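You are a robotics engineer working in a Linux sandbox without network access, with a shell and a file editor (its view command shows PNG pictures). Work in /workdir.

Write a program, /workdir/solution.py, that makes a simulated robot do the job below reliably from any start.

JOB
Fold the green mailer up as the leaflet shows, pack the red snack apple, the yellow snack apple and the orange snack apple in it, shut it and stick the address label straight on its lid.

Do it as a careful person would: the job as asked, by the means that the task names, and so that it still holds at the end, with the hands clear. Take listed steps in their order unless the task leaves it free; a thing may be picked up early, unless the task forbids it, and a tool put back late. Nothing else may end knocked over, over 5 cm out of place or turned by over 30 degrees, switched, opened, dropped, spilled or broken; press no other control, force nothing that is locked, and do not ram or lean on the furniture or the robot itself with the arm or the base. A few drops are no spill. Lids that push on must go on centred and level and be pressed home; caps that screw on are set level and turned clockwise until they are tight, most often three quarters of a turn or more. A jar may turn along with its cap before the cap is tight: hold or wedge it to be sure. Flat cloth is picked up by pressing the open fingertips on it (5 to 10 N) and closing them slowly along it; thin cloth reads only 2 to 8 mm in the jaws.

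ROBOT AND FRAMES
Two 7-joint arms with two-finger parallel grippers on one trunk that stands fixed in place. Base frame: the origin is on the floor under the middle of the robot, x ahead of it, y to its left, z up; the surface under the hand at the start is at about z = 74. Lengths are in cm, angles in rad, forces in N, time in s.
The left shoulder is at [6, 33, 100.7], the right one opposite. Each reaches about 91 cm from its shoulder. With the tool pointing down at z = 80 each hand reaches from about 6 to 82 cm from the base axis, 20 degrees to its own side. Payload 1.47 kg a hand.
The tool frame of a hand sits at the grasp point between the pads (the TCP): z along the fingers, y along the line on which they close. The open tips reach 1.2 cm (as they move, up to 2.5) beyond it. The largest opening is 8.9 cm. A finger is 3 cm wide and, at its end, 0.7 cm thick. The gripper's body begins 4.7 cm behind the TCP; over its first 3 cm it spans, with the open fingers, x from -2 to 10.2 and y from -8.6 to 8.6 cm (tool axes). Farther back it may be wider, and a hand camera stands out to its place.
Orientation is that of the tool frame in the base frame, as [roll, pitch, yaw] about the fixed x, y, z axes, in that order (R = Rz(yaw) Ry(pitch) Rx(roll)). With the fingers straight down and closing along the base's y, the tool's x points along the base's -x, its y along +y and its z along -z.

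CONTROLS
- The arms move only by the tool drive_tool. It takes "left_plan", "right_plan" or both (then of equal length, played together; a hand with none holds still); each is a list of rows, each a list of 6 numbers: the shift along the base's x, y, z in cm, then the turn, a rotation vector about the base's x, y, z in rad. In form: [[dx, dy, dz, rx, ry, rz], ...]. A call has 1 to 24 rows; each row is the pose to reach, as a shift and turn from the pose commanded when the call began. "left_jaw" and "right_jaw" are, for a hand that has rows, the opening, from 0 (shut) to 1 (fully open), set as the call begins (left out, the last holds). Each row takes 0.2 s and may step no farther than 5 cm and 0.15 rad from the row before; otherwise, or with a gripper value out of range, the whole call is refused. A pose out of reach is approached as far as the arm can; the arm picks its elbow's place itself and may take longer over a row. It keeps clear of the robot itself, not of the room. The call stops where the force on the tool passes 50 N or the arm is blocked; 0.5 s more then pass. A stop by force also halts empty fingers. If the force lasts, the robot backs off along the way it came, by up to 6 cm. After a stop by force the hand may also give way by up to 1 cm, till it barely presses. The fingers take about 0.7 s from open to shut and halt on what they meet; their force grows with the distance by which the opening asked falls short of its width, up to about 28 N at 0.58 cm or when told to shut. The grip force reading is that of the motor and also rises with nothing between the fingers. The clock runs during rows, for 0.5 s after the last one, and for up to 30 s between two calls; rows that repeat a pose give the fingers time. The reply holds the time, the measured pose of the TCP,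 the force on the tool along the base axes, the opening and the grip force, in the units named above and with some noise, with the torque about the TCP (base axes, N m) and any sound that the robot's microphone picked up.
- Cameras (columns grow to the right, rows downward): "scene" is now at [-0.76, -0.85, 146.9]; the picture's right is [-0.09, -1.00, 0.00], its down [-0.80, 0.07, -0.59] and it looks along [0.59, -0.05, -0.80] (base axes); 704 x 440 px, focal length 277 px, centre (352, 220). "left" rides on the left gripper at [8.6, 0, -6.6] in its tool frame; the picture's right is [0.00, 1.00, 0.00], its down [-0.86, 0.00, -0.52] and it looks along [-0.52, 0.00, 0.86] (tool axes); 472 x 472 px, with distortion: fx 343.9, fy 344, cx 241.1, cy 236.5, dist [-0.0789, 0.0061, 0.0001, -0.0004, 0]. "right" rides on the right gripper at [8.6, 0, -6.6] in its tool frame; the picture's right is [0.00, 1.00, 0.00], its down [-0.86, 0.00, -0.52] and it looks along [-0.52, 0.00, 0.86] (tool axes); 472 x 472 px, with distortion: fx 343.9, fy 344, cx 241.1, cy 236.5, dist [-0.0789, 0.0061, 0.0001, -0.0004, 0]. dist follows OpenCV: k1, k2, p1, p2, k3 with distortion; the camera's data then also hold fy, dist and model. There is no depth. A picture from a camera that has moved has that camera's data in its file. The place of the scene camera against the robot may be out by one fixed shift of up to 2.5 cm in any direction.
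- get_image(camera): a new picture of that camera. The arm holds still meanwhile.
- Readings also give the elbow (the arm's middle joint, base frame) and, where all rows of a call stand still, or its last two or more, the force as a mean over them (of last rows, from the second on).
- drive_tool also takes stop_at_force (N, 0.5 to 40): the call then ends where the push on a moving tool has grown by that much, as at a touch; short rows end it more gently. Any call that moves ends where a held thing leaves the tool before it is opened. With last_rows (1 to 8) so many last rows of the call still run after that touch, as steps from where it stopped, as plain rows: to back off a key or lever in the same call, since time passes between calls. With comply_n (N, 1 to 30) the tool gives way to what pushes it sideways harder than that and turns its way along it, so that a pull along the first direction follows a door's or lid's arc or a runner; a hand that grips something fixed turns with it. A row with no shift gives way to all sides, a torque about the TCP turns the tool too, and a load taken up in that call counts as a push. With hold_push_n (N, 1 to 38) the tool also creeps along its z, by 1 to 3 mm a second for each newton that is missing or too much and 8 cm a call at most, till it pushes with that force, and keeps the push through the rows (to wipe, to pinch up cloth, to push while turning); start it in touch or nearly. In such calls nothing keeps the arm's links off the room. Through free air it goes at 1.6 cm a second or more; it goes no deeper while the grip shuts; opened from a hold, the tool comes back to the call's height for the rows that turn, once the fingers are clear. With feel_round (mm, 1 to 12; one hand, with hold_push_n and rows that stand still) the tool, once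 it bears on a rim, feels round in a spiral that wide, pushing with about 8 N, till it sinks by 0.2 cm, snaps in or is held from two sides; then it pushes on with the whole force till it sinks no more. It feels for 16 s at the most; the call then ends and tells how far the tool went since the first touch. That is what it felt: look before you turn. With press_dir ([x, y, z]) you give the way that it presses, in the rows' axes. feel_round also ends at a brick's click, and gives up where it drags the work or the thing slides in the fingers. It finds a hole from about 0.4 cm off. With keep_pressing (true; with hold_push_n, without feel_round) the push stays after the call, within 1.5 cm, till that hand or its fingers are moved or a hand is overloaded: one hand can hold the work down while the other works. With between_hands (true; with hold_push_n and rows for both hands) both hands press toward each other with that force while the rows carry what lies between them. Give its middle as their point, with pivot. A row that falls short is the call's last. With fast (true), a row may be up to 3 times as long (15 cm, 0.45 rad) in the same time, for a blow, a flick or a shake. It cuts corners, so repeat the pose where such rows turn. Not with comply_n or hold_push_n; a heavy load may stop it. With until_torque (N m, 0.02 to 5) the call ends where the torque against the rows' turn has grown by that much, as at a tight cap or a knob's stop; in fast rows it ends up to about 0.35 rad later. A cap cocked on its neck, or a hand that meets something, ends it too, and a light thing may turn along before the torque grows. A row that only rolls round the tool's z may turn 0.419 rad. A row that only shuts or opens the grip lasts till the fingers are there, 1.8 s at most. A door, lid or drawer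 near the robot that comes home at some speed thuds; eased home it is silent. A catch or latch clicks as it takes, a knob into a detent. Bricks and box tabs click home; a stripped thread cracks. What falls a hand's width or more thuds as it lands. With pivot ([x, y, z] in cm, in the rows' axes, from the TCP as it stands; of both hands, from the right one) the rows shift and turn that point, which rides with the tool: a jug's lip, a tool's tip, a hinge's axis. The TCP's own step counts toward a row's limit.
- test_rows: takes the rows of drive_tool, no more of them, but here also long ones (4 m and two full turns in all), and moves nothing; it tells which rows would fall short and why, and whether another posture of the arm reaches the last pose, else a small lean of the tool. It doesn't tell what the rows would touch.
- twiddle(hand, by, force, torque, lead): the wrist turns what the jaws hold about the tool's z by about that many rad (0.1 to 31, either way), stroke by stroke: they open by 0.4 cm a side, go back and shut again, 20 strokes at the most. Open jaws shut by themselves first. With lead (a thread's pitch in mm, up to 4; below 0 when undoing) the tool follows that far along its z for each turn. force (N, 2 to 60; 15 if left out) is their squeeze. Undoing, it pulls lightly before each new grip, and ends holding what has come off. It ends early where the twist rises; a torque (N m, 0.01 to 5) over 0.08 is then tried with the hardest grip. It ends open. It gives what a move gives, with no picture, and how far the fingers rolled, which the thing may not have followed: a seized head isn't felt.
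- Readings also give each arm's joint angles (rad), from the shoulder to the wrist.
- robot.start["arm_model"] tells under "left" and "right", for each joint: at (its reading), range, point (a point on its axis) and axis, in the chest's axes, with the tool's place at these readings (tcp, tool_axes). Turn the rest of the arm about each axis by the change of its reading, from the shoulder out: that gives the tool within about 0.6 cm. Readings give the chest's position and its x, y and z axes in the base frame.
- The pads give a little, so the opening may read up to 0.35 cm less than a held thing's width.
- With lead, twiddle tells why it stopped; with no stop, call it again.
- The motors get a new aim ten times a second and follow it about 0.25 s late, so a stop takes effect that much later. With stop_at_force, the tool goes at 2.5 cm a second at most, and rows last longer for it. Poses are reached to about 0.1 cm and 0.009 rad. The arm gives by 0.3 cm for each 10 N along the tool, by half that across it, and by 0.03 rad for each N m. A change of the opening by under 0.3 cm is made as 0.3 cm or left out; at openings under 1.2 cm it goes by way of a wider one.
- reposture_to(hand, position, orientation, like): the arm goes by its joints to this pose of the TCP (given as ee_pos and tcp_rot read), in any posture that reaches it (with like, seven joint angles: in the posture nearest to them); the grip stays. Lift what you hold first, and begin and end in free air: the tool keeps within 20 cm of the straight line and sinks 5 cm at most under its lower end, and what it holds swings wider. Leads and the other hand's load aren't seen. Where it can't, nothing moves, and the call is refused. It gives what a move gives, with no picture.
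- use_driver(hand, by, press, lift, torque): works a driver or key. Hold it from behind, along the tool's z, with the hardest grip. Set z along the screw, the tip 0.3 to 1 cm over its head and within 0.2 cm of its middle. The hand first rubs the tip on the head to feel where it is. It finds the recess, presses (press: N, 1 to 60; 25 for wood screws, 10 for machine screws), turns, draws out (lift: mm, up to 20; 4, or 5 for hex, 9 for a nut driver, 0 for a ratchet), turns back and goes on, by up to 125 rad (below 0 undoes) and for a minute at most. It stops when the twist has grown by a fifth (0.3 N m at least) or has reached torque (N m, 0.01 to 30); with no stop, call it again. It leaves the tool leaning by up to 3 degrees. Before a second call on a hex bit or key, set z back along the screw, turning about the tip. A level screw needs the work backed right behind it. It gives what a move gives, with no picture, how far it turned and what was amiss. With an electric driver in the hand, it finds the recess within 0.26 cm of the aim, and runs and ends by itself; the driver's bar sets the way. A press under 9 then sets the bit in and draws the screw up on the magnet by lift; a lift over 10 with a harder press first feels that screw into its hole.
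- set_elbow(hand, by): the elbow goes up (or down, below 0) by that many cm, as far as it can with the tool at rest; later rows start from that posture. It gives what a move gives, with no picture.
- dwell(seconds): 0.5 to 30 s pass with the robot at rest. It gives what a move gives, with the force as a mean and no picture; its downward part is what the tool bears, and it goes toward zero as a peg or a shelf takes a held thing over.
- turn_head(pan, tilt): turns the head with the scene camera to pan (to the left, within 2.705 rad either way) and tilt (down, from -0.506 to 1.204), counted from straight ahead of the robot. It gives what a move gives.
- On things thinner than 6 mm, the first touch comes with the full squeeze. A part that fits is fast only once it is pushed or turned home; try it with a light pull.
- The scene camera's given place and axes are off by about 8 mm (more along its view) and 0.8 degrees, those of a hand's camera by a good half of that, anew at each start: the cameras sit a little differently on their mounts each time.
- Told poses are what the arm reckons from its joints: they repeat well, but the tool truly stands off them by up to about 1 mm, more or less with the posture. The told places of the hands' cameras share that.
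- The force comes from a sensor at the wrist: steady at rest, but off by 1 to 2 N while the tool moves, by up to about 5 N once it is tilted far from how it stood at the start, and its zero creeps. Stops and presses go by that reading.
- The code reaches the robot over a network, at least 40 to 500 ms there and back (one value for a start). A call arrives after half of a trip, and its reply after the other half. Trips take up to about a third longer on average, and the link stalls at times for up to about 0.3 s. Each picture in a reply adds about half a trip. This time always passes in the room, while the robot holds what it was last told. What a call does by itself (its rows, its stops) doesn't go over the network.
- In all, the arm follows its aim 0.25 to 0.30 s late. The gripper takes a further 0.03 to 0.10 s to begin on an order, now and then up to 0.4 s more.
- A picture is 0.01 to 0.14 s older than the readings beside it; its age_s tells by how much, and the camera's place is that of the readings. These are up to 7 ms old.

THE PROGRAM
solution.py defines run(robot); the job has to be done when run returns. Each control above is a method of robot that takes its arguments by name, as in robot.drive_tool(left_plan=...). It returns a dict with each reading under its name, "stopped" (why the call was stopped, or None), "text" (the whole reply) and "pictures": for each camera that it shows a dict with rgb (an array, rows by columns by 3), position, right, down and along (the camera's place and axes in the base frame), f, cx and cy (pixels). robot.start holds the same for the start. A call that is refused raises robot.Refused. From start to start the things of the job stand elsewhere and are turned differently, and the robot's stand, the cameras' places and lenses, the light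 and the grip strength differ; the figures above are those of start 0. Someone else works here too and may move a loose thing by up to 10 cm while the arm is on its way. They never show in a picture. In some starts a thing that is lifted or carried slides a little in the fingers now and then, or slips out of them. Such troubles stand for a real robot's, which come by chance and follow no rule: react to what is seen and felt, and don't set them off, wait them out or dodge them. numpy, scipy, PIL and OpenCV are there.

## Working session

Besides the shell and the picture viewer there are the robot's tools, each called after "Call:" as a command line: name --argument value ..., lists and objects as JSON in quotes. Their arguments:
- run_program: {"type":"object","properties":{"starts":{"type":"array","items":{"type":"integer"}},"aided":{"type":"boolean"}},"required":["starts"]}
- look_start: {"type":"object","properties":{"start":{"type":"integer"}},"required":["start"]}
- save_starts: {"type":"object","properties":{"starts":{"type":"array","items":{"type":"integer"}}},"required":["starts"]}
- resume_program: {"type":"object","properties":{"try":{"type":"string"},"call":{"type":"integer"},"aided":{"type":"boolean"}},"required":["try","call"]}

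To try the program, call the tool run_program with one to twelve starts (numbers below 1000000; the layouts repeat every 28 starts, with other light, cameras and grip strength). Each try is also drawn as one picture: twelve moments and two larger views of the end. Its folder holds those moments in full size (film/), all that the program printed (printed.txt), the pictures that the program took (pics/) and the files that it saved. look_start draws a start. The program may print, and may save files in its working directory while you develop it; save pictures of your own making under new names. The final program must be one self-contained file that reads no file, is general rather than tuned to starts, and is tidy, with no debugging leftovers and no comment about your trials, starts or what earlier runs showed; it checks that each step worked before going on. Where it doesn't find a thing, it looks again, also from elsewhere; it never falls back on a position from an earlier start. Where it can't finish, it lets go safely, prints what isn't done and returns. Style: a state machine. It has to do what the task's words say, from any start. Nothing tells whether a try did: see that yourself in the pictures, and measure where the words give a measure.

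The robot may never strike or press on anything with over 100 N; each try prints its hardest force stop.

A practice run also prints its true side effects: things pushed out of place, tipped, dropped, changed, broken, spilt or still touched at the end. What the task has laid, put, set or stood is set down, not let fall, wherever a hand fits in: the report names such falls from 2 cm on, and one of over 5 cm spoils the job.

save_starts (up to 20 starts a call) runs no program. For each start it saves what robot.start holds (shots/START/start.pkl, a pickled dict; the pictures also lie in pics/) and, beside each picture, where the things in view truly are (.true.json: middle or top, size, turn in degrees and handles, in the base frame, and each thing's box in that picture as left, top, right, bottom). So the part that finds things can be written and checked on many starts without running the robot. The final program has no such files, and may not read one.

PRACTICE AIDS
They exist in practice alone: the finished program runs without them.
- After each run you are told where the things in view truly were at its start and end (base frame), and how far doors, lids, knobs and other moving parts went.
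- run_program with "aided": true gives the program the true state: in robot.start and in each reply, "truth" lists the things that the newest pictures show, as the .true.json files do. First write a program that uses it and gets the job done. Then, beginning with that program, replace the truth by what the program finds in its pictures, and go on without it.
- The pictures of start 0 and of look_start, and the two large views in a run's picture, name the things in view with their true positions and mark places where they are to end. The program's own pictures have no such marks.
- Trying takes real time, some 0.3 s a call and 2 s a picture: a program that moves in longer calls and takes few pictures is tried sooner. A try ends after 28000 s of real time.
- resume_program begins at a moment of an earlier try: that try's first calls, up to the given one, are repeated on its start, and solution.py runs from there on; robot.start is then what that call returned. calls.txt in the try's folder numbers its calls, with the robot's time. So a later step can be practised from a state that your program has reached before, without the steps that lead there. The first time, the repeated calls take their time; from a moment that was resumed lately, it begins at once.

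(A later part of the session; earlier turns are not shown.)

```bash
cd /workdir && cat src/a_core.py
```

```text
"""Folds the mailer, packs the three apples, shuts the lid and sticks the label on it."""
import collections
import contextlib
import functools
import itertools
import math
import re

import cv2
import numpy as np
from scipy.optimize import least_squares
from scipy.spatial import cKDTree
from scipy.spatial.transform import Rotation

X, Y, UP = np.eye(3)
OPEN = 8.89
TABLE = 74.0


class Trouble(Exception):
    """A step did not go as planned. It may name an earlier step to go back to."""

    def __init__(self, what, back_to=None):
        super().__init__(what)
        self.back_to = back_to


# ---------------------------------------------------------------- geometry

def vec(*values):
    return np.array(values, float)


def sin(degrees):
    return math.sin(math.radians(degrees))


def cos(degrees):
    return math.cos(math.radians(degrees))


def signed(degrees):
    return (degrees + 180) % 360 - 180


def norm(v):
    return float(np.linalg.norm(v))


def unit(v):
    return np.asarray(v, float) / norm(v)


def spin(rotvec):
    return Rotation.from_rotvec(rotvec).as_matrix()


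def rot(axis, degrees):
    return spin(unit(axis) * math.radians(degrees))


def turn_between(first, second):
    return Rotation.from_matrix(second @ first.T).as_rotvec()


def axes(fingers, camera):
    """Tool axes from the direction of the fingers and the side that the camera is on."""
    z = unit(fingers)
    x = unit(np.asarray(camera, float) - z * (z @ camera))
    return np.column_stack([x, np.cross(z, x), z])


def tip_reach(gap):
    """How far the fingertips stand out beyond the TCP at an opening."""
    return math.sqrt(5.5 ** 2 - (gap / 2 - 0.9) ** 2) - 2.99


class Pose:
    """Place and axes of a tool in the base frame."""

    def __init__(self, p, R):
        self.p, self.R = np.asarray(p, float), R

    def __add__(self, shift):
        return Pose(self.p + shift, self.R)

    def back(self, distance):
        return self + -distance * self.R[:, 2]

    def near(self, other, distance, radians):
        return norm(self.p - other.p) < distance and norm(turn_between(self.R, other.R)) < radians

    def turned(self, centre, R):
        return Pose(centre + R @ (self.p - centre), R @ self.R)

    def carried(self, start, end):
        """This pose, taken along as another one goes from start to end."""
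        return self.turned(start.p, end.R @ start.R.T) + (end.p - start.p)

    def steps_to(self, goal, step, turn):
        rotvec = turn_between(self.R, goal.R)
        n = max(1, math.ceil(max(norm(goal.p - self.p) / step, norm(rotvec) / turn) - 1e-6))
        return [Pose(self.p + (goal.p - self.p) * i / n, spin(rotvec * i / n) @ self.R)
                for i in range(1, n + 1)]


ORIGIN = Pose(np.zeros(3), np.eye(3))


class Frame:
    """A level frame; mirrored (side -1), it lets one set of moves serve both sides."""

    def __init__(self, x, y, yaw, side=1, z=TABLE):
        self.x, self.y, self.yaw = x, y, yaw
        self.origin = vec(x, y, z)
        self.R = rot(UP, yaw) * vec(side, 1, 1)

    def side(self, side):
        return Frame(self.x, self.y, self.yaw, side)

    def near(self, other, distance, degrees):
        return norm(self.origin - other.origin) < distance and abs(signed(self.yaw - other.yaw)) < degrees

    def point(self, *local):
        return self.origin + self.R @ vec(*local)

    def along(self, *local):
        return self.R @ vec(*local)

    def local(self, point):
        return (np.asarray(point) - self.origin) @ self.R

    def tip(self, point, fingers, camera, gap=0.0, pad=None):
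        """The pose with the fingertips, or the tip on the side named by pad, at a point."""
        R = axes(self.along(*fingers), self.along(*camera))
        p = self.point(*point) - R[:, 2] * tip_reach(gap)
        if pad is not None:
            p -= R[:, 1] * np.sign(R[:, 1] @ self.along(*pad)) * gap / 2
        return Pose(p, R)

    def touch(self, point, normal, fingers, camera):
        """The pose with the leading corner of the shut fingertips at a point of a face."""
        R = axes(fingers, camera)
        lead = R[:, :2] @ (vec(1.45, 0.7) * np.clip(8 * normal @ R[:, :2], -1, 1))
        return self.tip(vec(*point) + lead, fingers, camera)


# ---------------------------------------------------------------- the arms

@functools.lru_cache
def hand_shape(gap):
    """Points on the fingers, the camera and the wrist, in the tool frame."""
    reach, half = tip_reach(gap), gap / 2
    finger = [(half + 0.7, reach), (half + 1, reach - 2.5), (half + 2.2, reach - 4.3), (half + 3.7, reach - 5.8),
              (max(half + 4.1, 5.5), -7), (max(half + 2.5, 5.5), -9)]
    points = [(x, side * y, z) for x in (-1.6, 1.6) for side in (-1, 1) for y, z in finger]
    points += itertools.product((6.5, 10.2), (-2.3, 2.3), (-4.7, -7.4, -10))
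    points += [(4.6 * cos(a), 4.6 * sin(a), z) for a in range(0, 360, 45) for z in range(-30, -9, 4)]
    return np.array(points)


def hand_points(pose, gap):
    return hand_shape(round(gap, 1)) @ pose.R.T + pose.p


class Kinematics:
    """Forward and inverse kinematics of one arm."""

    def __init__(self, model, chest):
        self.at = np.array(model['at'])
        self.limits = np.array(model['range'])
        self.points = np.array(model['point']) + chest
        self.axes = np.array([unit(a) for a in model['axis']])
        self.tool = Pose(np.array(model['tcp']) + chest, np.array(model['tool_axes']).T)

    def chain(self, q):
        R, shift, points, joint_axes = np.eye(3), np.zeros(3), [], []
        for point, axis, turn in zip(self.points, self.axes, spin(self.axes * (q - self.at)[:, None])):
            points.append(R @ point + shift)
            joint_axes.append(R @ axis)
            shift = shift + R @ (point - turn @ point)
            R = R @ turn
        return Pose(R @ self.tool.p + shift, R @ self.tool.R), np.array(points), np.array(joint_axes)

    def refine(self, goal, q, rounds):
        """Damped steps toward the goal that also bring the elbow upright."""
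        for left in range(rounds, -1, -1):
            now, points, joint_axes = self.chain(q)
            error = np.r_[(goal.p - now.p) / 30, turn_between(now.R, goal.R)]
            if left == 0:
                return q, norm(error)
            J = np.r_[np.cross(joint_axes, now.p - points).T / 30, joint_axes.T]
            inverse = J.T @ np.linalg.inv(J @ J.T + 1e-3 * np.eye(6))
            upright = -0.4 * q[2] * np.eye(7)[2] * (left > 3)
            dq = inverse @ error + upright - inverse @ (J @ upright)
            q = q + dq / max(1, np.abs(dq).max() / 0.4)
            q[:6] = np.clip(q[:6], self.limits[:6, 0] + 0.03, self.limits[:6, 1] - 0.03)

    def posture(self, goal):
        """Joint angles at the goal with the elbow up and the wrist bent down, or None."""
        reach = goal.p - self.points[0]
        heading = math.atan2(reach[1], reach[0]) * self.axes[0][2]
        for roll in (0.0, 1.2, -1.2, 2.4, -2.4):
            q = vec(heading, 0.2, 0, 1.5, roll, 1.1, 0)
            twist = self.chain(q)[0].R.T @ goal.R
            q[6] = -math.atan2(twist[1, 0] - twist[0, 1], twist[0, 0] + twist[1, 1]) * np.sign(
                -self.axes[6] @ self.tool.R[:, 2])
            q, error = self.refine(goal, q, 22)
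            if error < 5e-3 and q[5] > 0:
                q[6] = (q[6] + math.pi) % (2 * math.pi) - math.pi
                return q
        return None

    def passes(self, way, spare=0.13):
        """How many of these poses the arm gets through, with that much room left in its joints."""
        q = self.posture(way[0])
        if q is None:
            return 0
        for count, (start, end) in enumerate(zip(way[:1] + way, way)):
            for pose in start.steps_to(end, 6, 0.25):
                q, error = self.refine(pose, q, 4)
                if error > 0.01 or min(q[3] - 0.37, 3.08 - q[3], q[5] - 0.02, *(3.05 - np.abs(q[[4, 6]]))) < spare:
                    return count
        return len(way)

    def follows(self, way, spare=0.13):
        return self.passes(way, spare) == len(way)


class Arm:
    """One arm: its readings, and the rows that take it somewhere."""

    def __init__(self, bot, name, model, chest):
        self.bot, self.name = bot, name
        self.side = 1 if name == 'right' else -1
        self.kinematics = Kinematics(model, chest)
        self.shoulder = self.kinematics.points[0]
        self.aim, self.jaw = self.pose, OPEN

    def reading(self, key):
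        return np.array(self.bot.reply[f'{self.name}_{key}'], float)

    @property
    def pose(self):
        return Pose(self.reading('ee_pos'), Rotation.from_euler('xyz', self.reading('tcp_rot')).as_matrix())

    @property
    def force(self):
        return self.reading('wrist_force')

    @property
    def gap(self):
        return float(self.reading('finger_gap'))

    @property
    def tip(self):
        return self.pose.back(-tip_reach(self.gap)).p

    @property
    def links(self):
        """Points along the arm, from its shoulder to its fingers."""
        joints = np.r_[self.kinematics.chain(self.reading('joint angles'))[1], [self.pose.back(5).p]]
        return np.concatenate([np.linspace(start, end, 8) for start, end in zip(joints, joints[1:])])

    def line(self, *way, step=3.0, turn=0.14):
        """Rows straight through the given poses."""
        rows = [self.aim]
        for pose in way:
            rows += rows[-1].steps_to(pose, step, turn)
        return rows[1:]

    def route(self, goal, *via):
        """Rows through free air: the TCP passes the via points while the joints turn evenly."""
        first, last = self.reading('joint angles'), self.kinematics.posture(goal)
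        if last is None:
            raise Trouble(f'the {self.name} arm cannot reach {goal.p.round()}')
        last[6] = np.clip(last[6], -3.0, 3.0)
        points = np.array([self.aim.p, *via, goal.p])
        run = np.r_[0, np.cumsum(np.linalg.norm(np.diff(points, axis=0), axis=1))]
        shares = np.linspace(0, 1, 61)
        turns = [self.kinematics.chain(first + s * (last - first))[0].R for s in shares]
        off_first, off_last = turn_between(turns[0], self.aim.R), turn_between(turns[-1], goal.R)
        dense = [Pose([np.interp(s * run[-1], run, points[:, i]) for i in range(3)],
                      spin((1 - s) * off_first + s * off_last) @ R) for s, R in zip(shares, turns)]
        cost = np.r_[0, np.cumsum([max(norm(b.p - a.p) / 4.8, norm(turn_between(a.R, b.R)) / 0.146) + 1e-9
                                   for a, b in zip(dense, dense[1:])])]
        rows = []
        for place in np.interp(np.linspace(0, cost[-1], math.ceil(cost[-1]) + 1)[1:], cost, np.arange(61)):
            i = min(int(place), 59)
            a, b, share = dense[i], dense[i + 1], place - i
            rows.append(Pose(a.p + share * (b.p - a.p), spin(share * turn_between(a.R, b.R)) @ a.R))
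        return rows

    def free_route(self, goal, *via, gap=None):
        """The route to a goal, or a detour where that would brush against something."""
        def room(poses):
            return self.bot.clearance(self, np.concatenate(
                [hand_points(pose, max(self.gap, gap or 0)) for pose in poses]))

        start, end = self.aim.p, goal.p
        outward = -self.side * Y
        shifts = [size * unit(way) for size in (6, 12, 18) for way in (UP, outward, -X, UP + outward, outward - X)]
        detours = [via] + [detour for shift in shifts
                           for detour in ([(start + end) / 2 + shift], [start + shift, end + shift])]
        enough, routes = min(2.5, room([self.aim, goal]) - 0.3), []
        for detour in detours:
            rows = self.route(goal, *detour)
            routes.append((min(room(rows), enough) - 20 * (not self.kinematics.follows(rows[1:-1] or rows)), rows))
            if routes[-1][0] >= enough:
                break
        return max(routes, key=lambda route: route[0])[1]

    def move(self, *way, gap=None, step=3.0, turn=0.14, **options):
        return self.bot.play({self: self.line(*way, step=step, turn=turn)}, {self: gap}, **options)

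    def travel(self, goal, *via, gap=None):
        self.bot.travel({self: self.free_route(goal, *via, gap=gap)}, gap)

    def swing_to(self, goal):
        """Goes to a pose by the joints, and so brings the elbow upright."""
        self.bot.reply = self.bot.ask('reposture_to', hand=self.name, position=goal.p.tolist(),
                                      orientation=Rotation.from_matrix(goal.R).as_euler('xyz').tolist(),
                                      like=self.kinematics.posture(goal).tolist())
        self.aim = self.pose

    def grip(self, gap):
        return self.bot.play({self: [self.aim]}, {self: gap})

    def press(self, pose, force):
        """Sets the fingertips down at a pose and bears on them with that force."""
        self.move(pose + 0.5 * UP)
        idle = self.force[2]
        self.move(pose + -0.2 * UP, step=0.25)
        self.bear(idle + force)

    def bear(self, force):
        """Goes down or up a little till the upward force on the tool reads about so much."""
        for _ in range(5):
            miss = force - self.force[2]
            if abs(miss) < 2.5:
                return
            self.move(self.aim + -UP * np.clip(miss / 32, -0.3, 0.3))


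class Bot:
    """Both arms, played together."""

    def __init__(self, robot, clearance):
        self.robot, self.reply, self.clearance, self.clicks = robot, robot.start, clearance, 0
        chest = np.array(robot.start['chest position'])
        self.left, self.right = self.arms = [
            Arm(self, name, robot.start['arm_model'][name], chest) for name in ('left', 'right')]

    def other(self, arm):
        return self.left if arm is self.right else self.right

    def ask(self, control, **arguments):
        """Uses a control, and listens for the clicks of the mailer's tabs."""
        reply = getattr(self.robot, control)(**arguments)
        self.clicks += reply['text'].partition('heard:')[2].split('\n')[0].count('click')
        return reply

    def play(self, plans, gaps=None, **options):
        """Runs the rows, and tells whether a touch that was asked for ended them. Any other stop is trouble,
        unless card has only sprung out of open jaws, or an arm that touches nothing has lagged at its goal."""
        count = max(map(len, plans.values()))
        plans = {arm: (plan + plan[-1:] * count)[:count] for arm, plan in plans.items()}
        call = dict(options)
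        for arm, plan in plans.items():
            call[f'{arm.name}_plan'] = [np.r_[pose.p - arm.aim.p, turn_between(arm.aim.R, pose.R)].tolist()
                                        for pose in plan[:24]]
            if gaps and gaps.get(arm) is not None:
                arm.jaw = gaps[arm]
                call[f'{arm.name}_jaw'] = min(1.0, arm.jaw / OPEN)
        self.reply = self.ask('drive_tool', **call)
        stopped, done = self.reply['stopped'] or '', min(count, 24)
        short = [arm.name for arm, plan in plans.items() if not arm.pose.near(plan[done - 1], 2.0, 0.1)]
        for arm in self.arms if stopped else plans:
            arm.aim = arm.pose if stopped or short else plans[arm][done - 1]
        named = [arm for arm in self.arms if f'{arm.name} hand' in stopped] or plans
        sprung = 'left the tool' in stopped and all(arm.jaw > 1 for arm in named)
        lagged = 'blocked' in stopped and not short and all(norm(arm.force) < 8 for arm in named)
        if sprung and (row := re.search(r'row (\d+)', stopped)):
            done = min(int(row[1]), done)
            return self.play({arm: arm.line(plan[done - 1]) + plan[done:] for arm, plan in plans.items()},
                             gaps, **options)
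        if stopped and 'stop_at_force' in options and not re.search('limit|blocked|left the tool', stopped):
            return True
        if short or stopped and not (sprung or lagged):
            raise Trouble(stopped or f'the {short[0]} arm fell short')
        return done < count and self.play(
            {arm: arm.line(plan[done], step=4.9, turn=0.149) + plan[done + 1:] for arm, plan in plans.items()},
            **options)

    def travel(self, plans, gap=None):
        """Runs rows through free air, and there makes up for what stops have shifted the arms' aims."""
        self.play(plans, dict.fromkeys(plans, gap))
        if any(norm(arm.pose.p - arm.aim.p) > 0.15 for arm in plans):
            self.reply = self.ask('dwell', seconds=0.5)
            for arm in plans:
                arm.aim = arm.pose
```

```bash
cd /workdir && cat src/d_plan.py
```

```text
# ---------------------------------------------------------------- planning
# The shapes are the angles at which the hinges come to rest after each piece of work.

BACK_UP = {'back': 54}
FRONT_UP = {'front': 92, ('front ear', 1): -41, ('front ear', -1): -41}
TUCK_CREASED = {'tuck': 57}
LID_CREASED = {'lid': 28, ('wing', 1): 103}
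AJAR = {'lid': 48, 'tuck': 60}
SHUT = {'back': 90, 'lid': 92, 'tuck': 88, ('wing', 1): 103}
PIVOT = vec(0, 7, 0)
MARGIN = 1.0


def ears_in(side):
    return {('front ear', side): 92, ('back ear', side): 95, 'front': 82}


def flap(side, outer, top, inner):
    return {('outer', side): outer, ('top', side): top, ('inner', side): inner}


def raised(side):
    return flap(side, 50, 52, 7)


def sprung(side):
    return flap(side, 51, 44, 58)


def latched(side):
    return {**flap(side, 90, 85, 95), 'back': 88, 'front': 88}


def aside(arm):
    """Out of the way of the work and of the head's view."""
    return Pose((37, -38 * arm.side, 115), axes(-UP, X))


def apart(first, second):
    return cKDTree(first).query(second)[0].min()


def viewpoint(arm, room, target, heading, height):
    """A pose from which the hand's camera looks down at a target from about that side, or None."""
    for drop, turn in itertools.product((0, 4, 8), (0, 20, -20, 40, -40)):
        side = vec(cos(heading + turn), sin(heading + turn), 0) * vec(1, -arm.side, 0)
        pose = Pose(target + (height - drop) * (UP + 0.6 * side) - 4.6 * side, axes(-UP, side))
        if room.clearance(hand_points(pose, OPEN)) > 5 and arm.kinematics.follows([pose]):
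            return pose
    return None


class Understudy:
    """Stands in for an arm while work is rehearsed, and notes where the hand would go."""

    force = np.zeros(3)

    def __init__(self, arm):
        self.side, self.kinematics = arm.side, arm.kinematics
        self.aim, self.gap, self.ways, self.points = None, 0.0, [], []

    def travel(self, goal, *via, gap=None):
        self.aim = goal
        self.ways.append([])
        self.move(goal, gap=gap)

    def move(self, *way, gap=None, **options):
        self.grip(gap)
        for pose in way:
            self.points += [hand_points(step, self.gap) for step in self.aim.steps_to(pose, 2, 0.2)]
            self.ways[-1].append(pose)
            self.aim = pose

    def grip(self, gap):
        self.gap = self.gap if gap is None else gap

    def press(self, pose, force):
        self.move(pose)

    def bear(self, force):
        pass


class Rehearsal:
    """The room and the reach that a piece of work takes, wherever the mailer lies."""

    def __init__(self, work, hand, other, shape):
        self.hand, self.arms, box = hand, [Understudy(hand), Understudy(other)], Frame(0, 0, 0)
        work(*self.arms, box)
        self.mailer = box.local(MAILER.surface(placed(shape, box)))
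        points = box.local(np.concatenate([points for arm in self.arms for points in arm.points]))
        self.points = np.r_[self.mailer, np.unique((points * 1.5).round(), axis=0) / 1.5]

    def footprint(self, box):
        return self.points @ box.R.T + box.origin

    def within_reach(self, box):
        return all(arm.kinematics.follows([pose.turned(TABLE * UP, box.R) + vec(box.x, box.y, 0) for pose in way])
                   for arm in self.arms for way in arm.ways)


def holding(work, back):
    """The work of one hand, together with the other one's hold on the lid."""
    def both(hand, holder, box):
        poise_at_lid(holder, box, back, 0)
        grip_lid(holder, box, back, 0)
        work(hand, holder, box)
    return both


def back_wall_work(hand, helper, blank):
    poise_at_tuck(hand, helper, blank)
    get_under_tuck(hand, helper, blank, 4.8)
    sweep_back_wall(hand, helper, blank)


def front_wall_work(hand, helper, blank):
    pin_base(helper, blank, 2.5)
    raise_front_wall(hand, blank)
    poise_at_front_wall(hand, blank)
    fold_front_wall(hand, helper, blank, 26)


def ear_work(hand, holder, box):
    fold_ears(hand, box, BACK_UP['back'])


def flap_work(hand, holder, box):
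    nudge_front_wall(hand, box, 86)
    raise_side(hand, holder, box, box, 60, 0)


def latch_work(hand, holder, box):
    latch_side(hand, box, False)


def side_work(hand, holder, box):
    flap_work(hand, holder, box)
    latch_work(hand, holder, box)


def packing_work(hand, holder, box):
    for slot in SLOTS:
        hand.travel(over_slot(box, slot), gap=OPEN)
        hand.move(slot_pose(box, slot))


def closing_work(hand, other, box):
    fold_wing(hand, box)
    grip_wing(hand, box)
    fold_wing(other, box)
    fold_tuck(other, box)
    crease_lid(hand, box)
    shut_lid(hand, other, box)


def sticking_work(hand, helper, box, pinch):
    hover_label(hand, label_spot(box), pinch)
    lay_label(hand, helper, label_spot(box), pinch, HANGING)
    smooth_label(helper, label_spot(box))


def label_work(pinch):
    def work(hand, other, box):
        closing_work(hand, other, box)
        for turn in (-3, 3):
            sticking_work(other, hand, Frame(box.x, box.y, box.yaw + turn), pinch)
    return work


class Plan:
    """Where the mailer is to lie for each stage, so that the arms reach it and touch nothing else."""

    def __init__(self, bot, room):
        self.bot, self.room, self.stations, self.hands, self.zones = bot, room, {}, {}, {'slide': None}
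        self.lay_out('slide', None)

    def lay_out(self, stage, box):
        """Plans the stages from this one on, for a mailer that lies there now."""
        left, right = self.bot.arms
        self.done = list(itertools.takewhile(lambda name: name != stage, self.zones))
        self.last, self.shape = box, {}
        self.add('back wall', self.edge_places(), (back_wall_work, right, 0), (back_wall_work, left, 6))
        self.shape.update(BACK_UP)
        self.add('front wall', self.edge_places(), (front_wall_work, left, 0), (front_wall_work, right, 3))
        self.shape.update(FRONT_UP)
        for hand in (right, left):
            self.add(f'{hand.name} ears', self.work_places(hand), (holding(ear_work, 54), hand, 0))
            self.shape.update(ears_in(hand.side))
        for hand in (left, right):
            self.add(f'{hand.name} flap', self.work_places(hand), (holding(side_work, self.shape['back']), hand, 0),
                     (holding(flap_work, self.shape['back']), hand, 12))
            self.shape.update(raised(hand.side), back=88)
            self.add(f'{hand.name} latch', self.work_places(hand), (holding(latch_work, 88), hand, 0))
            self.shape.update(latched(hand.side))
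        self.add('pack', self.work_places(right), (holding(packing_work, 88), right, 0))
        self.add('close', self.work_places(None, -100), *[
            (holding(label_work(pinch), 88), right, 4 * rank) for rank, pinch in enumerate(self.pinches()[:3])])

    def edge_places(self):
        """Places with the front wall beyond the table's edge, each with how ill it suits."""
        return [(Frame(self.room.edge(y) + inset, y, -90), 0.3 * abs(y) + 2 * abs(inset - 8))
                for y in range(-34, 9, 2) for inset in (8, 7, 6, 5)]

    def work_places(self, hand, best_yaw=-90):
        middle = -4.5 + 4.5 * hand.side if hand else -5
        nearest = self.room.edge(0) + 7.5
        return [(Frame(x, y, yaw), 0.6 * abs(x - 48) + 0.2 * abs(y - middle) + 0.4 * abs(yaw - best_yaw))
                for x in sorted({max(x, nearest) for x in (39, 42, 45, 48, 51, 54)})
                for y in range(-40, 11, 2) for yaw in (-90, -100, -80, -110, -70)]

    def add(self, stage, places, *ways):
        """Picks the best place, and the best of the ways to do a stage: its work, its hand and a handicap."""
        if stage in self.done:
            return
        choices = []
        for work, hand, handicap in ways:
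            rehearsal = Rehearsal(work, hand, self.bot.other(hand), self.shape)
            for box, cost in places:
                room = self.room.clearance(rehearsal.footprint(box))
                if room >= MARGIN:
                    shift = 0 if self.last is None or box.near(self.last, 0.1, 0.1) else 3
                    choices.append((handicap + cost + shift + 2 * max(0, 2.5 - room), rehearsal, box))
        for _, rehearsal, box in sorted(choices, key=lambda choice: choice[0]):
            way = [frame.point(0, 0, 0) + rehearsal.mailer @ frame.R.T for frame in blend(self.last or box, box)]
            if self.room.clearance(np.concatenate(way)) >= MARGIN / 2 and rehearsal.within_reach(box):
                self.stations[stage], self.hands[stage], self.last = box, rehearsal.hand, box
                self.zones[stage] = low_part(np.concatenate([rehearsal.footprint(box), *way]))
                return
        raise Trouble(f'there is no room for the {stage}')

    def pinches(self, box=None):
        """The ways to pinch the label that the left arm reaches at the feeder and over the box, the easiest first."""
        def strain(pinch):
            hand, helper = Understudy(self.bot.left), Understudy(self.bot.right)
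            poise_at_label(hand, self.room.feeder, pinch)
            peel_label(hand, self.room.feeder, pinch)
            if box:
                sticking_work(hand, helper, box, pinch)
            return leading(not all(hand.kinematics.follows(way, spare) for way in hand.ways)
                           for spare in (0.15, 0.09, 0.03))

        strains = {pinch: strain(pinch) for pinch in PINCHES}
        if min(strains.values()) == 3:
            raise Trouble('the label is out of reach')
        return sorted((pinch for pinch in PINCHES if strains[pinch] < 3), key=strains.get)

    def slide(self, blank):
        """Finds strokes that bring the flat blank to the table's edge: straight, or turned in a free place."""
        goal, flat = self.stations['back wall'], MAILER.surface({'x': 0, 'y': 0, 'yaw': 0}) - TABLE * UP
        turn, edge = signed(goal.yaw - blank.yaw), self.room.edge(0)
        ways = []
        for yaw in [blank.yaw + way for way in (turn, turn - math.copysign(360, turn)) if abs(way) < 250]:
            end = Frame(goal.x, goal.y, yaw)
            ways.append(blend(blank, end))
            for x, y in itertools.product(np.arange(edge + 8, edge + 33, 3), range(-30, 13, 3)):
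                ways.append(blend(blank, around(x, y, blank.yaw), around(x, y, yaw), end))
        enough = min(MARGIN, self.room.clearance(flat @ blank.R.T + blank.origin) - 0.2)
        for way in sorted(ways, key=len):
            swept = np.concatenate([flat @ frame.R.T + frame.origin for frame in way])
            if self.room.clearance(swept) >= enough and (strokes := self.strokes_along(way)):
                hands = [hand_points(in_notch(finger, frame, 1), 0)
                         for fingers, frames in strokes for finger in fingers for frame in frames]
                self.zones['slide'] = low_part(np.concatenate([swept, *hands]))
                return strokes
        raise Trouble('there is no room to turn the blank')

    def strokes_along(self, way):
        """Splits a way into stretches, each with a pair of fingers that can steer the blank along it."""
        strokes = []
        while len(way) > 1:
            lasts = functools.cache(functools.partial(self.steers, way))
            pairs = [[Finger(arm, *notch, camera * notch[1]) for arm, notch, camera in zip(arms, cage, cameras)]
                     for cage in CAGES for arms in itertools.permutations(self.bot.arms)
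                     for cameras in itertools.product((1, -1), repeat=2)]
            count, fingers = 0, None
            for pair in pairs:
                if count < len(way) and min(map(lasts, pair)) > count:
                    clear = leading(hands_apart(pair, frame) for frame in way[:min(map(lasts, pair))])
                    count, fingers = max((count, fingers), (clear, pair), key=lambda choice: choice[0])
            if count < min(4, len(way)):
                return None
            strokes.append((fingers, way[:count]))
            way = way[count - 1:]
        return strokes

    def steers(self, way, finger):
        """For how many frames of a way a finger can stay in its notch, and leave it."""
        clear = leading(min(self.room.clearance(hand_points(in_notch(finger, frame, out), 0)) for out in (0, 1))
                        >= MARGIN / 2 for frame in way)
        return clear and finger.arm.kinematics.passes([in_notch(finger, frame, 0.6, 5) for frame in way[:clear]])

    def free_stages(self, apple, stage):
        """For how many stages from this one on an apple is out of the way."""
        stages = list(self.zones)
        return leading(self.zones[name].query(apple)[0] > APPLE + 1.5 for name in stages[stages.index(stage):])

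    def parking_places(self, apple, others, stage):
        """Free places on the table, first those that are near and stay out of the way the longest."""
        places, shoulder = [], self.bot.right.shoulder[:2]
        for x, y in itertools.product(np.arange(5, 50, 2), np.arange(5, 110, 2)):
            place = vec(self.room.edge(apple[1]) + x, self.room.right + y)
            reach, stages = norm(place - shoulder), self.free_stages(place, stage)
            if (stages and 28 < reach < 70 and all(norm(place - other) > 8 for other in others)
                    and self.room.clearance(vec(*place, TABLE + APPLE)[None]) > 6):
                crowded = max(0, 7 - min(x, y)) + max(0, reach - 60) + max(0, 7 - self.zones[stage].query(place)[0])
                places.append((norm(place - apple) + 4 * crowded - 30 * stages, place))
        return [place for _, place in sorted(places, key=lambda choice: choice[0])]


def leading(checks):
    return sum(1 for _ in itertools.takewhile(bool, checks))


def low_part(points):
    """What would meet an apple on the table, seen from above."""
    return cKDTree(points[points[:, 2] < TABLE + 2 * APPLE + 1.5, :2])


def around(x, y, yaw):
    """The blank's frame with the middle of the sheet at a point."""
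    return Frame(*Frame(x, y, yaw).point(*-PIVOT)[:2], yaw)


def blend(*frames):
    """Small steps through these frames, turning about the middle of the sheet."""
    way = [frames[0]]
    for start, end in zip(frames, frames[1:]):
        first, last = (vec(*frame.point(*PIVOT)[:2], frame.yaw) for frame in (start, end))
        count = math.ceil(max(norm((last - first)[:2]) / 1.2, abs(last[2] - first[2]) / 3, 1e-3))
        way += [around(*step) for step in np.linspace(first, last, count + 1)[1:]]
    return way


def hands_apart(fingers, blank):
    """Whether the hands, and the arms seen from above, keep clear of each other."""
    poses = [in_notch(finger, blank) for finger in fingers]
    arms = [np.linspace(finger.arm.shoulder, pose.p, 15)[:, :2] for finger, pose in zip(fingers, poses)]
    return apart(*arms) > 17 and apart(*(hand_points(pose, 0) for pose in poses)) > 8
```

```bash
cd /workdir && cat src/c_moves.py
```

```text
# ---------------------------------------------------------------- the moves
# They are written for the right hand in the mailer's frame, and mirrored for the left.

FRONT_HINGE, BACK_HINGE, LID_HINGE = vec(0, -5.9, 0.15), vec(0, 5.9, 0.15), vec(0, 5.9, 7.03)
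WALL, LID = 6.88, 11.49


def ray(degrees, end=1):
    """The direction of the back wall, or of the front wall (end -1), raised by that angle."""
    return vec(0, end * cos(degrees), sin(degrees))


def lid_axes(opening):
    """The directions along the lid from its hinge and out of its top."""
    return ray(opening, -1), ray(opening + 90, -1)


def lookout(hand, box):
    """Beside the box and above it, with the camera on it."""
    hand.travel(box.side(hand.side).tip((18, -3, 17), -UP, X), gap=0)


def look_inside(hand, box):
    hand.travel(box.side(hand.side).tip((3, -4.5, 17), -UP, X), gap=0)


# The flat blank slides between two shut fingers set into opposite notches of its outline.

NOTCHES = {'wing': (vec(12.9, 13.2), vec(2.4, 0.6)),
           'tuck': (vec(10.3, 25.05), vec(1.3, 1.0)),
           'flap': (vec(17.1, -6.75), vec(1.3, -1.3))}
CAGES = [(('wing', 1), ('wing', -1)), (('tuck', 1), ('flap', -1)), (('tuck', -1), ('flap', 1))]
Finger = collections.namedtuple('Finger', 'arm notch side camera')


def in_notch(finger, blank, out=0.0, height=0.0):
    F, (seat, way_out) = blank.side(finger.side), NOTCHES[finger.notch]
    away = (F.point(*seat, 0) - finger.arm.shoulder)[:2]
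    lean = np.clip((norm(away) - 68) / 0.42, 0, 14) * (finger.notch == 'wing') * (unit(away) @ F.R[:2, 1] > 0.7)
    return F.tip((*(seat + out * way_out), height + 0.05 + 0.7 * sin(lean)), (0, sin(lean), -cos(lean)),
                 finger.camera * X)


def together(bot, fingers, way, step=3.0, **options):
    """Moves both fingers through a list of (blank, out, height)."""
    return bot.play({finger.arm: finger.arm.line(*[in_notch(finger, *place) for place in way], step=step)
                     for finger in fingers}, **options)


def poise_at_notches(bot, fingers, blank):
    bot.travel({finger.arm: finger.arm.free_route(in_notch(finger, blank, 0.8, 9), gap=0) for finger in fingers}, 0)


def steer_blank(bot, fingers, way):
    together(bot, fingers, [(way[0], 0.8, 2)])
    if together(bot, fingers, [(way[0], 0.8, 0.15)], step=0.4, stop_at_force=8):
        raise Trouble('a finger met something beside the blank')
    together(bot, fingers, [(way[0], 0.7, -0.4), (way[0], 0, -0.4)], step=0.4)
    together(bot, fingers, [(frame, 0, -0.4) for frame in way[1:]], step=5)
    together(bot, fingers, [(way[-1], 0.2, -0.1), (way[-1], 0.8, 0.1)], step=0.7)
    together(bot, fingers, [(way[-1], 0.8, 9)])


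# The back wall: tipping the blank over the table's edge lifts its far end for a finger to get under.

def under_tuck(F, angle, gap, x=6.0, radius=22.0):
    tilt, lean = np.interp(angle, (6, 30, 80, 120), (25, 0, 0, -30)), np.interp(angle, (20, 85), (-15, 25))
    along, normal = ray(min(angle, 100)), ray(min(angle, 100) + 90)
    fingers = (-X * cos(lean) - along * sin(lean)) * cos(tilt) - normal * sin(tilt)
    point = BACK_HINGE + x * X + (radius + (x - 6) * sin(lean)) * ray(angle) - 0.15 * normal
    return F.tip(point, fingers, along, gap, -normal)


def poise_at_tuck(hand, helper, blank):
    F = blank.side(hand.side)
    hand.travel(under_tuck(F, 6, OPEN, 14) + 12 * UP, gap=OPEN)
    helper.travel(F.tip((-7, -13.3, 8), -UP, -Y), gap=0)


def get_under_tuck(hand, helper, blank, overhang):
    F = blank.side(hand.side)
    hand.move(under_tuck(F, 6, OPEN, 14))
    helper.move(F.tip((-7, -13.3, 0.6), -UP, -Y))
    helper.move(F.tip((-7, -13.3, 0.3 - (overhang - 0.8) * sin(15.5)), -UP, -Y), step=0.3)
    hand.move(under_tuck(F, 6, OPEN))
    helper.move(F.tip((-7, -13.3, 1.5), -UP, -Y), step=0.5)
    helper.move(F.tip((-7, -13.3, 4), -UP, -Y))


def sweep_back_wall(hand, helper, blank):
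    F = blank.side(hand.side)
    pin = F.touch((-8, -3, 0.3), UP, (0, 0.6, -0.79), -Y)
    helper.travel(pin + 3 * UP)
    helper.press(pin, 17)
    hand.move(*[under_tuck(F, angle, OPEN) for angle in range(10, 41, 5)])
    hand.move(*[under_tuck(F, angle, 5) for angle in range(45, 130, 4)], gap=5)
    hand.move(*[under_tuck(F, angle, 5) for angle in range(124, 60, -7)], under_tuck(F, 58, 5, 13, 25),
              under_tuck(F, 62, 5, 20, 25))
    helper.move(pin + 3 * UP, pin + F.along(-4, 0, 10))


# The front wall overhangs the table's edge. It is folded nearly flat, as it springs back by half.

def pin_base(helper, blank, y):
    F = blank.side(helper.side)
    pin = F.touch((0, y, 0.3), UP, (-0.8, 0, -1), X)
    if helper.aim and norm(helper.aim.p - pin.p) < 5:
        helper.move(helper.aim + 1.5 * UP)
    else:
        helper.travel(pin + 9 * UP, F.point(16, 2, 20), gap=0)
    helper.press(pin, 19)


def on_front_wall(angle):
    return FRONT_HINGE + 3.2 * X + 5.4 * ray(angle, -1) + 0.15 * ray(angle - 90, -1)


def raise_front_wall(hand, blank):
    F, fingers = blank.side(hand.side), vec(0, sin(18), -cos(18))

    def ramp(*point):
        return F.tip(vec(*point) - 1.5 * axes(fingers, Y)[:, 0], fingers, Y)

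    hand.travel(ramp(3.2, -13.5, 9), gap=0)
    hand.move(ramp(3.2, -13.5, -3), ramp(3.2, -12.55, -3))
    hand.move(ramp(3.2, -11.4, 0.6), ramp(3.2, -10, 3), *[ramp(*on_front_wall(angle)) for angle in range(55, 110, 6)],
              step=0.7)
    hand.move(*[ramp(*on_front_wall(angle)) for angle in (95, 75, 55)], ramp(3.2, -12.5, 6.5), step=1.5)


def over_front_wall(F, angle):
    return F.touch(on_front_wall(angle) - 0.7 * Y, UP, (-0.55, 0, -1), X)


def poise_at_front_wall(hand, blank):
    hand.travel(over_front_wall(blank.side(hand.side), 50) + blank.along(0, -3.5, 4), gap=0)


def fold_front_wall(hand, helper, blank, force):
    F = blank.side(hand.side)
    over, idle = functools.partial(over_front_wall, F), hand.force[2]
    hand.move(over(50) + F.along(0, -3, 0), *[over(angle) for angle in (*range(50, 171, 5), 173)], step=1)
    hand.bear(idle + force)
    hand.move(*[over(angle) for angle in range(166, 59, -10)], over(55) + F.along(0, -1, 6), step=1.5)
    helper.move(helper.aim + 3 * UP, helper.aim + F.along(-6, -2, 12), helper.aim + F.along(-16, -5, 16))


# From now on one hand holds the mailer by a corner of its lid while the other works.

def lid_grip(hand, box, back, lid):
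    along = ray(back + lid)
    return box.side(hand.side).tip(BACK_HINGE + WALL * ray(back) + 7 * X + 9.9 * along,
                                   -X * sin(72) - along * cos(72), along)


def poise_at_lid(hand, box, back, lid):
    hand.travel(lid_grip(hand, box, back, lid).back(11) + 2 * UP, gap=7)


def grip_lid(hand, box, back, lid):
    grip = lid_grip(hand, box, back, lid)
    hand.move(grip.back(7), grip)
    hand.grip(0)


def leave_lid(hand):
    hand.grip(4)
    hand.move(hand.aim.back(9), hand.aim.back(13) + 3 * UP)


def stand_back_wall(holder, box, back, lid):
    """Brings the back wall upright, presses the base down and keeps the lid out of the side flap's way."""
    idle = holder.force[2]
    holder.move(*[lid_grip(holder, box, back + share * (89 - back), lid + share * (8 - lid))
                  for share in np.linspace(0, 1, 7)[1:]], step=1.5)
    holder.bear(idle + 10)
    hinge = box.point(*(BACK_HINGE + WALL * ray(89)))
    holder.move(holder.aim.turned(hinge, rot(box.along(1, 0, 0), -6)), turn=0.04)


def low(F, *point):
    """The shut fingers reaching in from the side."""
    return F.tip(point, (-sin(53), 0.12, -cos(53)), -Y)


def on_flap(F, hinge, along, outward, fingers, off):
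    """The side of the shut fingertips against the outer face of a panel."""
    R = axes(fingers, -Y)
    half = 1.5 * abs(R[:, 0] @ outward) + 0.7 * abs(R[:, 1] @ outward)
    return F.tip(hinge + along + (0.15 + half + off) * outward, fingers, -Y)


def on_ear(F, end, wall, ear, off=0.0):
    normal = ray(wall + 90, end)
    rise = np.interp(ear, (0, 45), (3.2, 3.8)) if end > 0 else 2.0
    skew = 0.0 if end > 0 else np.interp(ear, (40, 130), (0, -0.15))
    return on_flap(F, vec(10, 5.9 * end, 0.15) + rise * ray(wall, end), 3.8 * (X * cos(ear) + normal * sin(ear)),
                   X * sin(ear) - normal * cos(ear), vec(-sin(53), skew, -cos(53)), off)


def flatten(hand, pose_at, squeeze):
    """Folds an ear or a wing flat against its panel, so that it springs back to a right angle."""
    hand.move(*[pose_at(angle) for angle in (*range(0, 166, 15), 177)], step=1.4)
    hand.move(pose_at(180, -squeeze), step=0.4, stop_at_force=5)
    hand.move(*[pose_at(angle) for angle in (165, 140, 115, 90, 70)])


def fold_ears(hand, box, back):
    F = box.side(hand.side)
    hand.travel(low(F, 17, -13, 12), gap=0)
    hand.move(low(F, 13, -12.8, 2.2), low(F, 13.2, -9, 2.2))
    flatten(hand, functools.partial(on_ear, F, -1, 90), 0.6)
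    hand.move(low(F, 18, -1, 6), low(F, 18.5, 11.5, 4.5), low(F, 13.6, 11.2, 1.4))
    flatten(hand, functools.partial(on_ear, F, 1, back), 0.3)
    hand.move(low(F, 19, 2, 8), low(F, 20, -2, 14))


def nudge_front_wall(hand, box, angle):
    F = box.side(hand.side)
    hand.travel(low(F, 14, -11, 12), gap=0)
    hand.move(low(F, 7, -10.5, 5.5))
    hand.move(low(F, 7, -7.55 - 5.35 * sin(90 - angle), 5.5), step=0.6)
    hand.move(low(F, 7, -10.5, 5.5), low(F, 15, -11, 14))


def raise_side(hand, holder, box, station, back, lid):
    """Gets under the side flap while the holder lifts the box, and curls it over the ears."""
    F, grip = box.side(hand.side), lid_grip(holder, station, back, lid)
    hand.travel(low(F, 26.5, 0, 11), gap=0)
    holder.move(grip + 4.3 * UP, step=1.5)
    hand.move(low(F, 26.5, 0, 1), low(F, 23.6, 0, 1))
    if holder.move(grip, step=0.5, stop_at_force=9):
        holder.grip(1.5)
        holder.move(grip)
        holder.grip(0)
    stand_back_wall(holder, station, back, lid)
    arc = [(10.75 + radius * cos(angle), 0.15 + radius * sin(angle)) for radius, angle in (
        (12.9, 15), (12.8, 27), (12.4, 38), (12, 50), (12, 62), (12, 74), (12, 83), (12, 88.5))]
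    hand.move(*[low(F, x, -1, z) for x, z in arc + [(10, 12.2), (8.3, 11.6), (6.5, 9.9), (5.7, 8.3)]], step=1.4)
    hand.move(low(F, 5.7, -1, 6.3), step=1, stop_at_force=15)
    hand.move(low(F, 6.5, -1.5, 11), low(F, 11, -1.5, 15), low(F, 18, -1.5, 17))


def latch_side(hand, box, sprung_back):
    """Rolls the side flap down inside the box with one finger and squeezes the double wall home.
    A flap that has sprung back lies like a roof over the ears; then the outer finger leads and sets it upright."""
    F = box.side(hand.side)

    def straddle(x, z, gap, tilt=0):
        return F.tip((x, tilt / 12 - 1, z), (-sin(tilt), 0, -cos(tilt)), (-sin(1.6 * tilt), -cos(1.6 * tilt), 0),
                     gap, -X)

    if sprung_back:
        hand.travel(straddle(11, 16, 7.5, 18), gap=7.5)
        hand.move(straddle(10.2, 10.5, 7.5, 18))
        strokes = [(7.5, [straddle(x, z, 7.5, 18) for x, z in ((9.85, 7.4), (8, 7.3), (6, 6.7))]),
                   (5.8, [straddle(5.8, 6.4, 5.8, 9), straddle(5.5, 5.3, 5.8)])]
    else:
        hand.travel(straddle(18, 17, 6.5), gap=6.5)
        hand.move(straddle(16, 10.5, 6.5), straddle(12, 9.8, 6.5))
        strokes = [(6.5, [straddle(x, z, 6.5) for x, z in ((9.2, 9.4), (7.2, 8.2), (6.1, 6.4), (6, 5.3))])]
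    strokes += [(gap, [straddle(10.7 - gap, z, gap)]) for gap, z in ((5.5, 4.4), (4.7, 3.4), (4.0, 2.2), (3.8, 0.9))]
    for gap, poses in strokes:
        if hand.move(*poses, gap=gap, step=0.7, stop_at_force=20):
            hand.move(hand.aim + 10 * UP, gap=6.5)
            raise Trouble('the side flap does not roll in')
    for gap in (3.0, 2.3, 1.6):
        hand.move(straddle(10.6 - gap, 0.95, gap), gap=gap)
    hand.move(straddle(10, 1.0, 0), gap=0)
    hand.move(straddle(10, 0.65, 0), step=0.2)
    hand.grip(4)
    hand.move(hand.aim + 10 * UP, hand.aim + F.along(8, -3, 16))


def seat_side(hand, box):
    """Presses on top of the double wall, so that its tabs go into their slots."""
    F = box.side(hand.side)
    hand.travel(F.tip((9.4, -1, 11), -UP, -Y), gap=0)
    hand.move(F.tip((9.4, -1, 8), -UP, -Y))
    hand.move(F.tip((9.4, -1, 6.4), -UP, -Y), step=0.2, stop_at_force=14)
    hand.move(F.tip((9.4, -1, 10), -UP, -Y), F.tip((16, -2, 16), -UP, -Y))


# The apples.

SLOTS = [(-4.4, 2.0, 0.0), (3.8, 2.0, 0.0), (-0.3, -1.9, 0.6)]


def around_apple(centre, R, off=0.0):
    return Pose(centre + R[:, 2] * (0.9 - tip_reach(2 * APPLE)) + off * R[:, 0], R)


def apple_grips(arm, apple, tool, off=0.0, leans=(0, 10, 20, 30)):
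    """Poses round an apple on the table, with the tool's tilt kept as far as may be."""
    centre = vec(*apple, TABLE + APPLE)
    away = centre - arm.shoulder
    twist = math.degrees(math.atan2(-away[1], -away[0]) - math.atan2(tool[1, 0], tool[0, 0]))
    for lean, heading in itertools.product(leans, (*range(60, 301, 30), 30, 330)):
        yield around_apple(centre, rot(np.cross(away, UP), lean) @ rot(UP, twist - arm.side * heading) @ tool, off)


def take_apple(hand, grip):
    hand.move(grip.back(6))
    if hand.move(grip, step=0.5, stop_at_force=7):
        raise Trouble('a finger came down on the apple')
    hand.grip(0)
    hand.move(grip + 1.5 * UP, grip + 11 * UP)


def set_apple_down(hand, put, start, play):
    """Lowers the apple till it stands, and opens the jaws by that much play."""
    hand.move(put.back(start))
    hand.move(put.back(1), put + -0.3 * UP, step=0.4, stop_at_force=4)
    if hand.pose.p[2] > put.p[2] + 2:
        hand.move(put.back(9))
        raise Trouble('something is under the apple')
    hand.grip(min(OPEN, hand.gap + play))
    hand.move(put.back(7.5))


def slot_pose(box, slot):
    x, y, off = slot
    R = axes(box.along(0.05 * x, 0.17 if y > 0 else 0.06, -1), box.along(0, -1, 0))
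    return around_apple(box.point(x, y, APPLE + 0.3), R, off)


def over_slot(box, slot):
    return Pose(box.point(slot[0], -5, 14), slot_pose(box, slot).R)


# The lid: its wings, its tuck flap and its own hinge are creased first.

def on_wing(F, angle, off=0.0):
    fingers = vec(-sin(60), np.interp(angle, (40, 130), (0, 0.15)), -cos(60))
    along = np.interp(angle, (0, 90, 180), (4.8, 4.0, 4.8)) * vec(cos(angle), -sin(angle), 0)
    return on_flap(F, LID_HINGE + vec(9.2, 0, 5.8), along, vec(sin(angle), cos(angle), 0), fingers, off)


def fold_wing(hand, box):
    F = box.side(hand.side)
    hand.travel(on_wing(F, 0, 2) + F.along(6, 0, 3), gap=0)
    hand.move(on_wing(F, 0, 2), on_wing(F, 0, 0.5))
    flatten(hand, functools.partial(on_wing, F), 0.3)
    hand.move(on_wing(F, 70) + F.along(5, 0, 2))


def wing_grip(F, opening, x=6.2, gap=0.6, behind=0.0):
    along, normal = lid_axes(opening)
    return F.tip(LID_HINGE + x * X + 8 * along + (0.15 + behind) * normal, -X * sin(80) - along * cos(80), -along,
                 gap, normal)


def grip_wing(hand, box):
    """Pinches the folded wing flat against the upright lid."""
    F = box.side(hand.side)
    hand.travel(wing_grip(F, 90, 15, 5.4, 0.8) + 2 * UP, gap=5.4)
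    hand.move(wing_grip(F, 90, 11, 5.4, 0.8), wing_grip(F, 90, 6.2, 5.4, 0.8), step=1.3)
    for gap in (4.2, 3.0, 1.8):
        hand.move(wing_grip(F, 90, 6.2, gap, 0.3), gap=gap)
    hand.move(wing_grip(F, 90), gap=0)


def fold_tuck(hand, box):
    F = box.side(hand.side)

    def on_tuck(angle, off=0.0):
        along, normal = lid_axes(90 - angle)
        point = LID_HINGE + vec(3.5, 0, LID) + np.interp(angle, (0, 60), (5.0, 4.6)) * along + (0.15 + off) * normal
        return F.touch(point, normal, (-sin(45), -0.1, -cos(45)), Y)

    hand.travel(on_tuck(0, 2) + F.along(3, 0, 5), F.point(17, 3, 27))
    hand.move(on_tuck(0, 2), on_tuck(0, 0.5))
    hand.move(*[on_tuck(angle) for angle in (*range(0, 91, 15), 103, 115)], step=1.4)
    hand.move(*[on_tuck(angle) for angle in (90, 65, 40)], on_tuck(40) + F.along(12, 0, 4))


def crease_lid(hand, box):
    F = box.side(hand.side)
    hand.move(*[wing_grip(F, opening) for opening in (*range(80, 29, -10), 40, 50, 60)], step=1.2)
    for gap in (1.8, 3.0, 4.0):
        hand.move(wing_grip(F, 60, 6.2, gap, 0.4), gap=gap)
    hand.move(wing_grip(F, 60, 14, 4.0, 0.4), wing_grip(F, 60, 18, 4.0, 0.4) + 5 * UP, step=2)


def shut_lid(hand, helper, box):
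    """One finger bears on the lid and the other steers the tuck flap in, while the helper backs the box."""
    F, gap = box.side(hand.side), 7.0

    def backstop(off):
        return box.side(helper.side).touch((1, 6.15 + off, 5.4), Y, (-0.8, -0.35, -0.5), Y)

    def on_tuck(opening, tuck, radius):
        along, normal = lid_axes(opening - tuck)
        return LID_HINGE + LID * lid_axes(opening)[0] + radius * along + 0.15 * normal

    def cap(opening, tuck, sink=0.0):
        far, near = [(on_tuck(opening, tuck, radius) + gap * Y - LID_HINGE) @ lid_axes(opening)[1] - 0.15
                     for radius in (5.6, 4.6)]
        radius = min(4.6, 5.6 + far / (near - far)) if tuck > 80 else 4.6
        return F.tip(on_tuck(opening, tuck, radius) + X - sink * UP, -UP, X, gap, -Y)

    def thumb(opening, sink):
        return F.tip(LID_HINGE + X + 4.6 * lid_axes(opening)[0] + (0.17 - sink) * UP, -UP, X, 8.5, Y)

    helper.travel(backstop(4) + F.along(-5, 0, 9), gap=0)
    helper.move(backstop(2), backstop(0))
    hand.travel(cap(62, 50) + 5 * UP, F.point(16, -2, 24), gap=gap)
    hand.move(cap(62, 50), cap(55, 62), cap(47, 70), cap(42, 82), cap(41, 94), cap(41, 105), cap(38, 114, 0.1), step=1.2)
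    hand.move(cap(32, 113, 0.3), cap(25, 109, 0.5), cap(19, 105, 0.6), step=0.7)
    hand.move(thumb(17, 0.5), gap=8.5, step=0.3)
    hand.move(thumb(9, 0.5), thumb(2, 0.5), step=0.3)
    hand.move(hand.aim + 2.5 * UP, F.tip((1, -3.8, 10.5), -UP, X, 8.5, Y))
    hand.move(F.tip((1, -3.8, 6.3), -UP, X, 8.5, Y), step=0.3, stop_at_force=8)
    hand.move(hand.aim + 4 * UP, hand.aim + F.along(6, 0, 10))
    helper.move(backstop(3) + F.along(-3, 0, 8), backstop(3) + F.along(-12, -3, 12))


# The label is peeled off by a front corner and rolled onto the lid from its far edge.

LID_TOP = 7.2
HANGING = {'x': 0, 'y': 0, 'yaw': 0, 'droop': -19, 'sag': -11, 'curl': -3}
Pinch = collections.namedtuple('Pinch', 'heading camera')
PINCHES = [Pinch(55, 1), Pinch(65, 1), Pinch(45, 1), Pinch(75, 1), Pinch(55, -1), Pinch(45, -1), Pinch(35, 1)]


def label_grip(label, pinch, bend=30):
    along = ray(-bend)
    point = vec(-2.7, -1.7, FEEDER_TOP) - (1.3 + 1.5 * sin(pinch.heading)) * along
    return label.tip(point, X * sin(pinch.heading) + along * cos(pinch.heading),
                     pinch.camera * (X * cos(pinch.heading) - along * sin(pinch.heading)))


def poise_at_label(hand, label, pinch):
    hand.travel(label_grip(label, pinch) + label.along(-2, -6, 8), gap=4.4)


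def peel_label(hand, label, pinch):
    grip = label_grip(label, pinch)
    hand.move(grip + label.along(-1, -4, 2.5), grip + label.along(0, -3, 1.2))
    hand.move(grip, step=1)
    hand.grip(0)
    if hand.move(grip + label.along(1.5, 1, 2.5), step=0.35, stop_at_force=20):
        raise Trouble('the label does not come off')
    hand.move(grip + label.along(2, 0, 13))


def label_spot(box):
    return Frame(*box.point(1.8, 0.15, 0)[:2], box.yaw)


def rolled_out(spot, pinch, held, share):
    """The hand's pose with the label's far corner in its place: the label hangs at share 0 and lies at share 1."""
    def far_corner(state):
        R, shift = LABEL.frames(state)[-1]
        return Pose(R @ vec(5, 5, 0) + shift, R)

    up = far_corner(held).R.T @ ray(100)
    tilt = rot(np.cross(up, UP), (1 - share) * math.degrees(math.acos(up[2])))
    shape = {**held, **{hinge: (1 - share) * held[hinge] for hinge in ('droop', 'sag', 'curl')}}
    shape['droop'] += 36 * share
    return label_grip(Frame(0, 0, 0), pinch, 0).carried(
        far_corner(shape), Pose(spot.point(5, 5, LID_TOP - 0.2 + 0.4 * share), spot.R @ tilt))


def hover_label(hand, spot, pinch):
    hover = rolled_out(spot, pinch, HANGING, 0) + spot.along(-1, -1.5, 3.2)
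    hand.travel(hover + 6 * UP)
    hand.move(hover)


def on_label(spot, x, y, height, lean=0):
    return spot.tip((x, y, LID_TOP + height), (-sin(lean), 0, -cos(lean)), X)


def dab(hand, spot, x, y):
    hand.move(on_label(spot, x, y, 0.7), step=2)
    hand.move(on_label(spot, x, y, -1), step=0.25, stop_at_force=3)
    hand.move(hand.aim + 0.9 * UP)


def lay_label(hand, helper, spot, pinch, held):
    """Rolls the label on. The helper holds it down while the fingers, which stick to it, draw off."""
    way = [rolled_out(spot, pinch, held, share) for share in np.linspace(0, 1, 9)]
    hand.move(way[0] + 2.5 * UP, *3 * [way[0] + 1.2 * UP], step=1)
    hand.move(*way, step=0.4, turn=0.04)
    helper.travel(on_label(spot, 3.3, 3.3, 5), gap=0)
    for x, y in ((3.3, 3.3), (0.3, 3.3), (3.3, 0.3)):
        dab(helper, spot, x, y)
    helper.move(on_label(spot, 1.9, 1.2, 1.2, 8))
    helper.press(on_label(spot, 1.9, 1.2, 0.2, 8), 7)
    hand.grip(1.6)
    hand.move(hand.aim + spot.along(-2, -2.5, 1.2), step=0.8)
    hand.move(hand.aim + spot.along(-10, -3, 12))
    helper.move(helper.aim + 3 * UP, helper.aim + spot.along(6, 0, 9))


def smooth_label(hand, spot):
    hand.travel(on_label(spot, 3.3, 3.3, 2.5), gap=0)
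    for x, y in ((1, 1), (0, 1), (-1, 1), (-1, 0), (0, 0), (1, 0), (1, -1), (0, -1), (-1, -1)):
        dab(hand, spot, 3.3 * x, 3.3 * y)
    hand.move(hand.aim + 3 * UP, hand.aim + spot.along(10, 0, 14))
```

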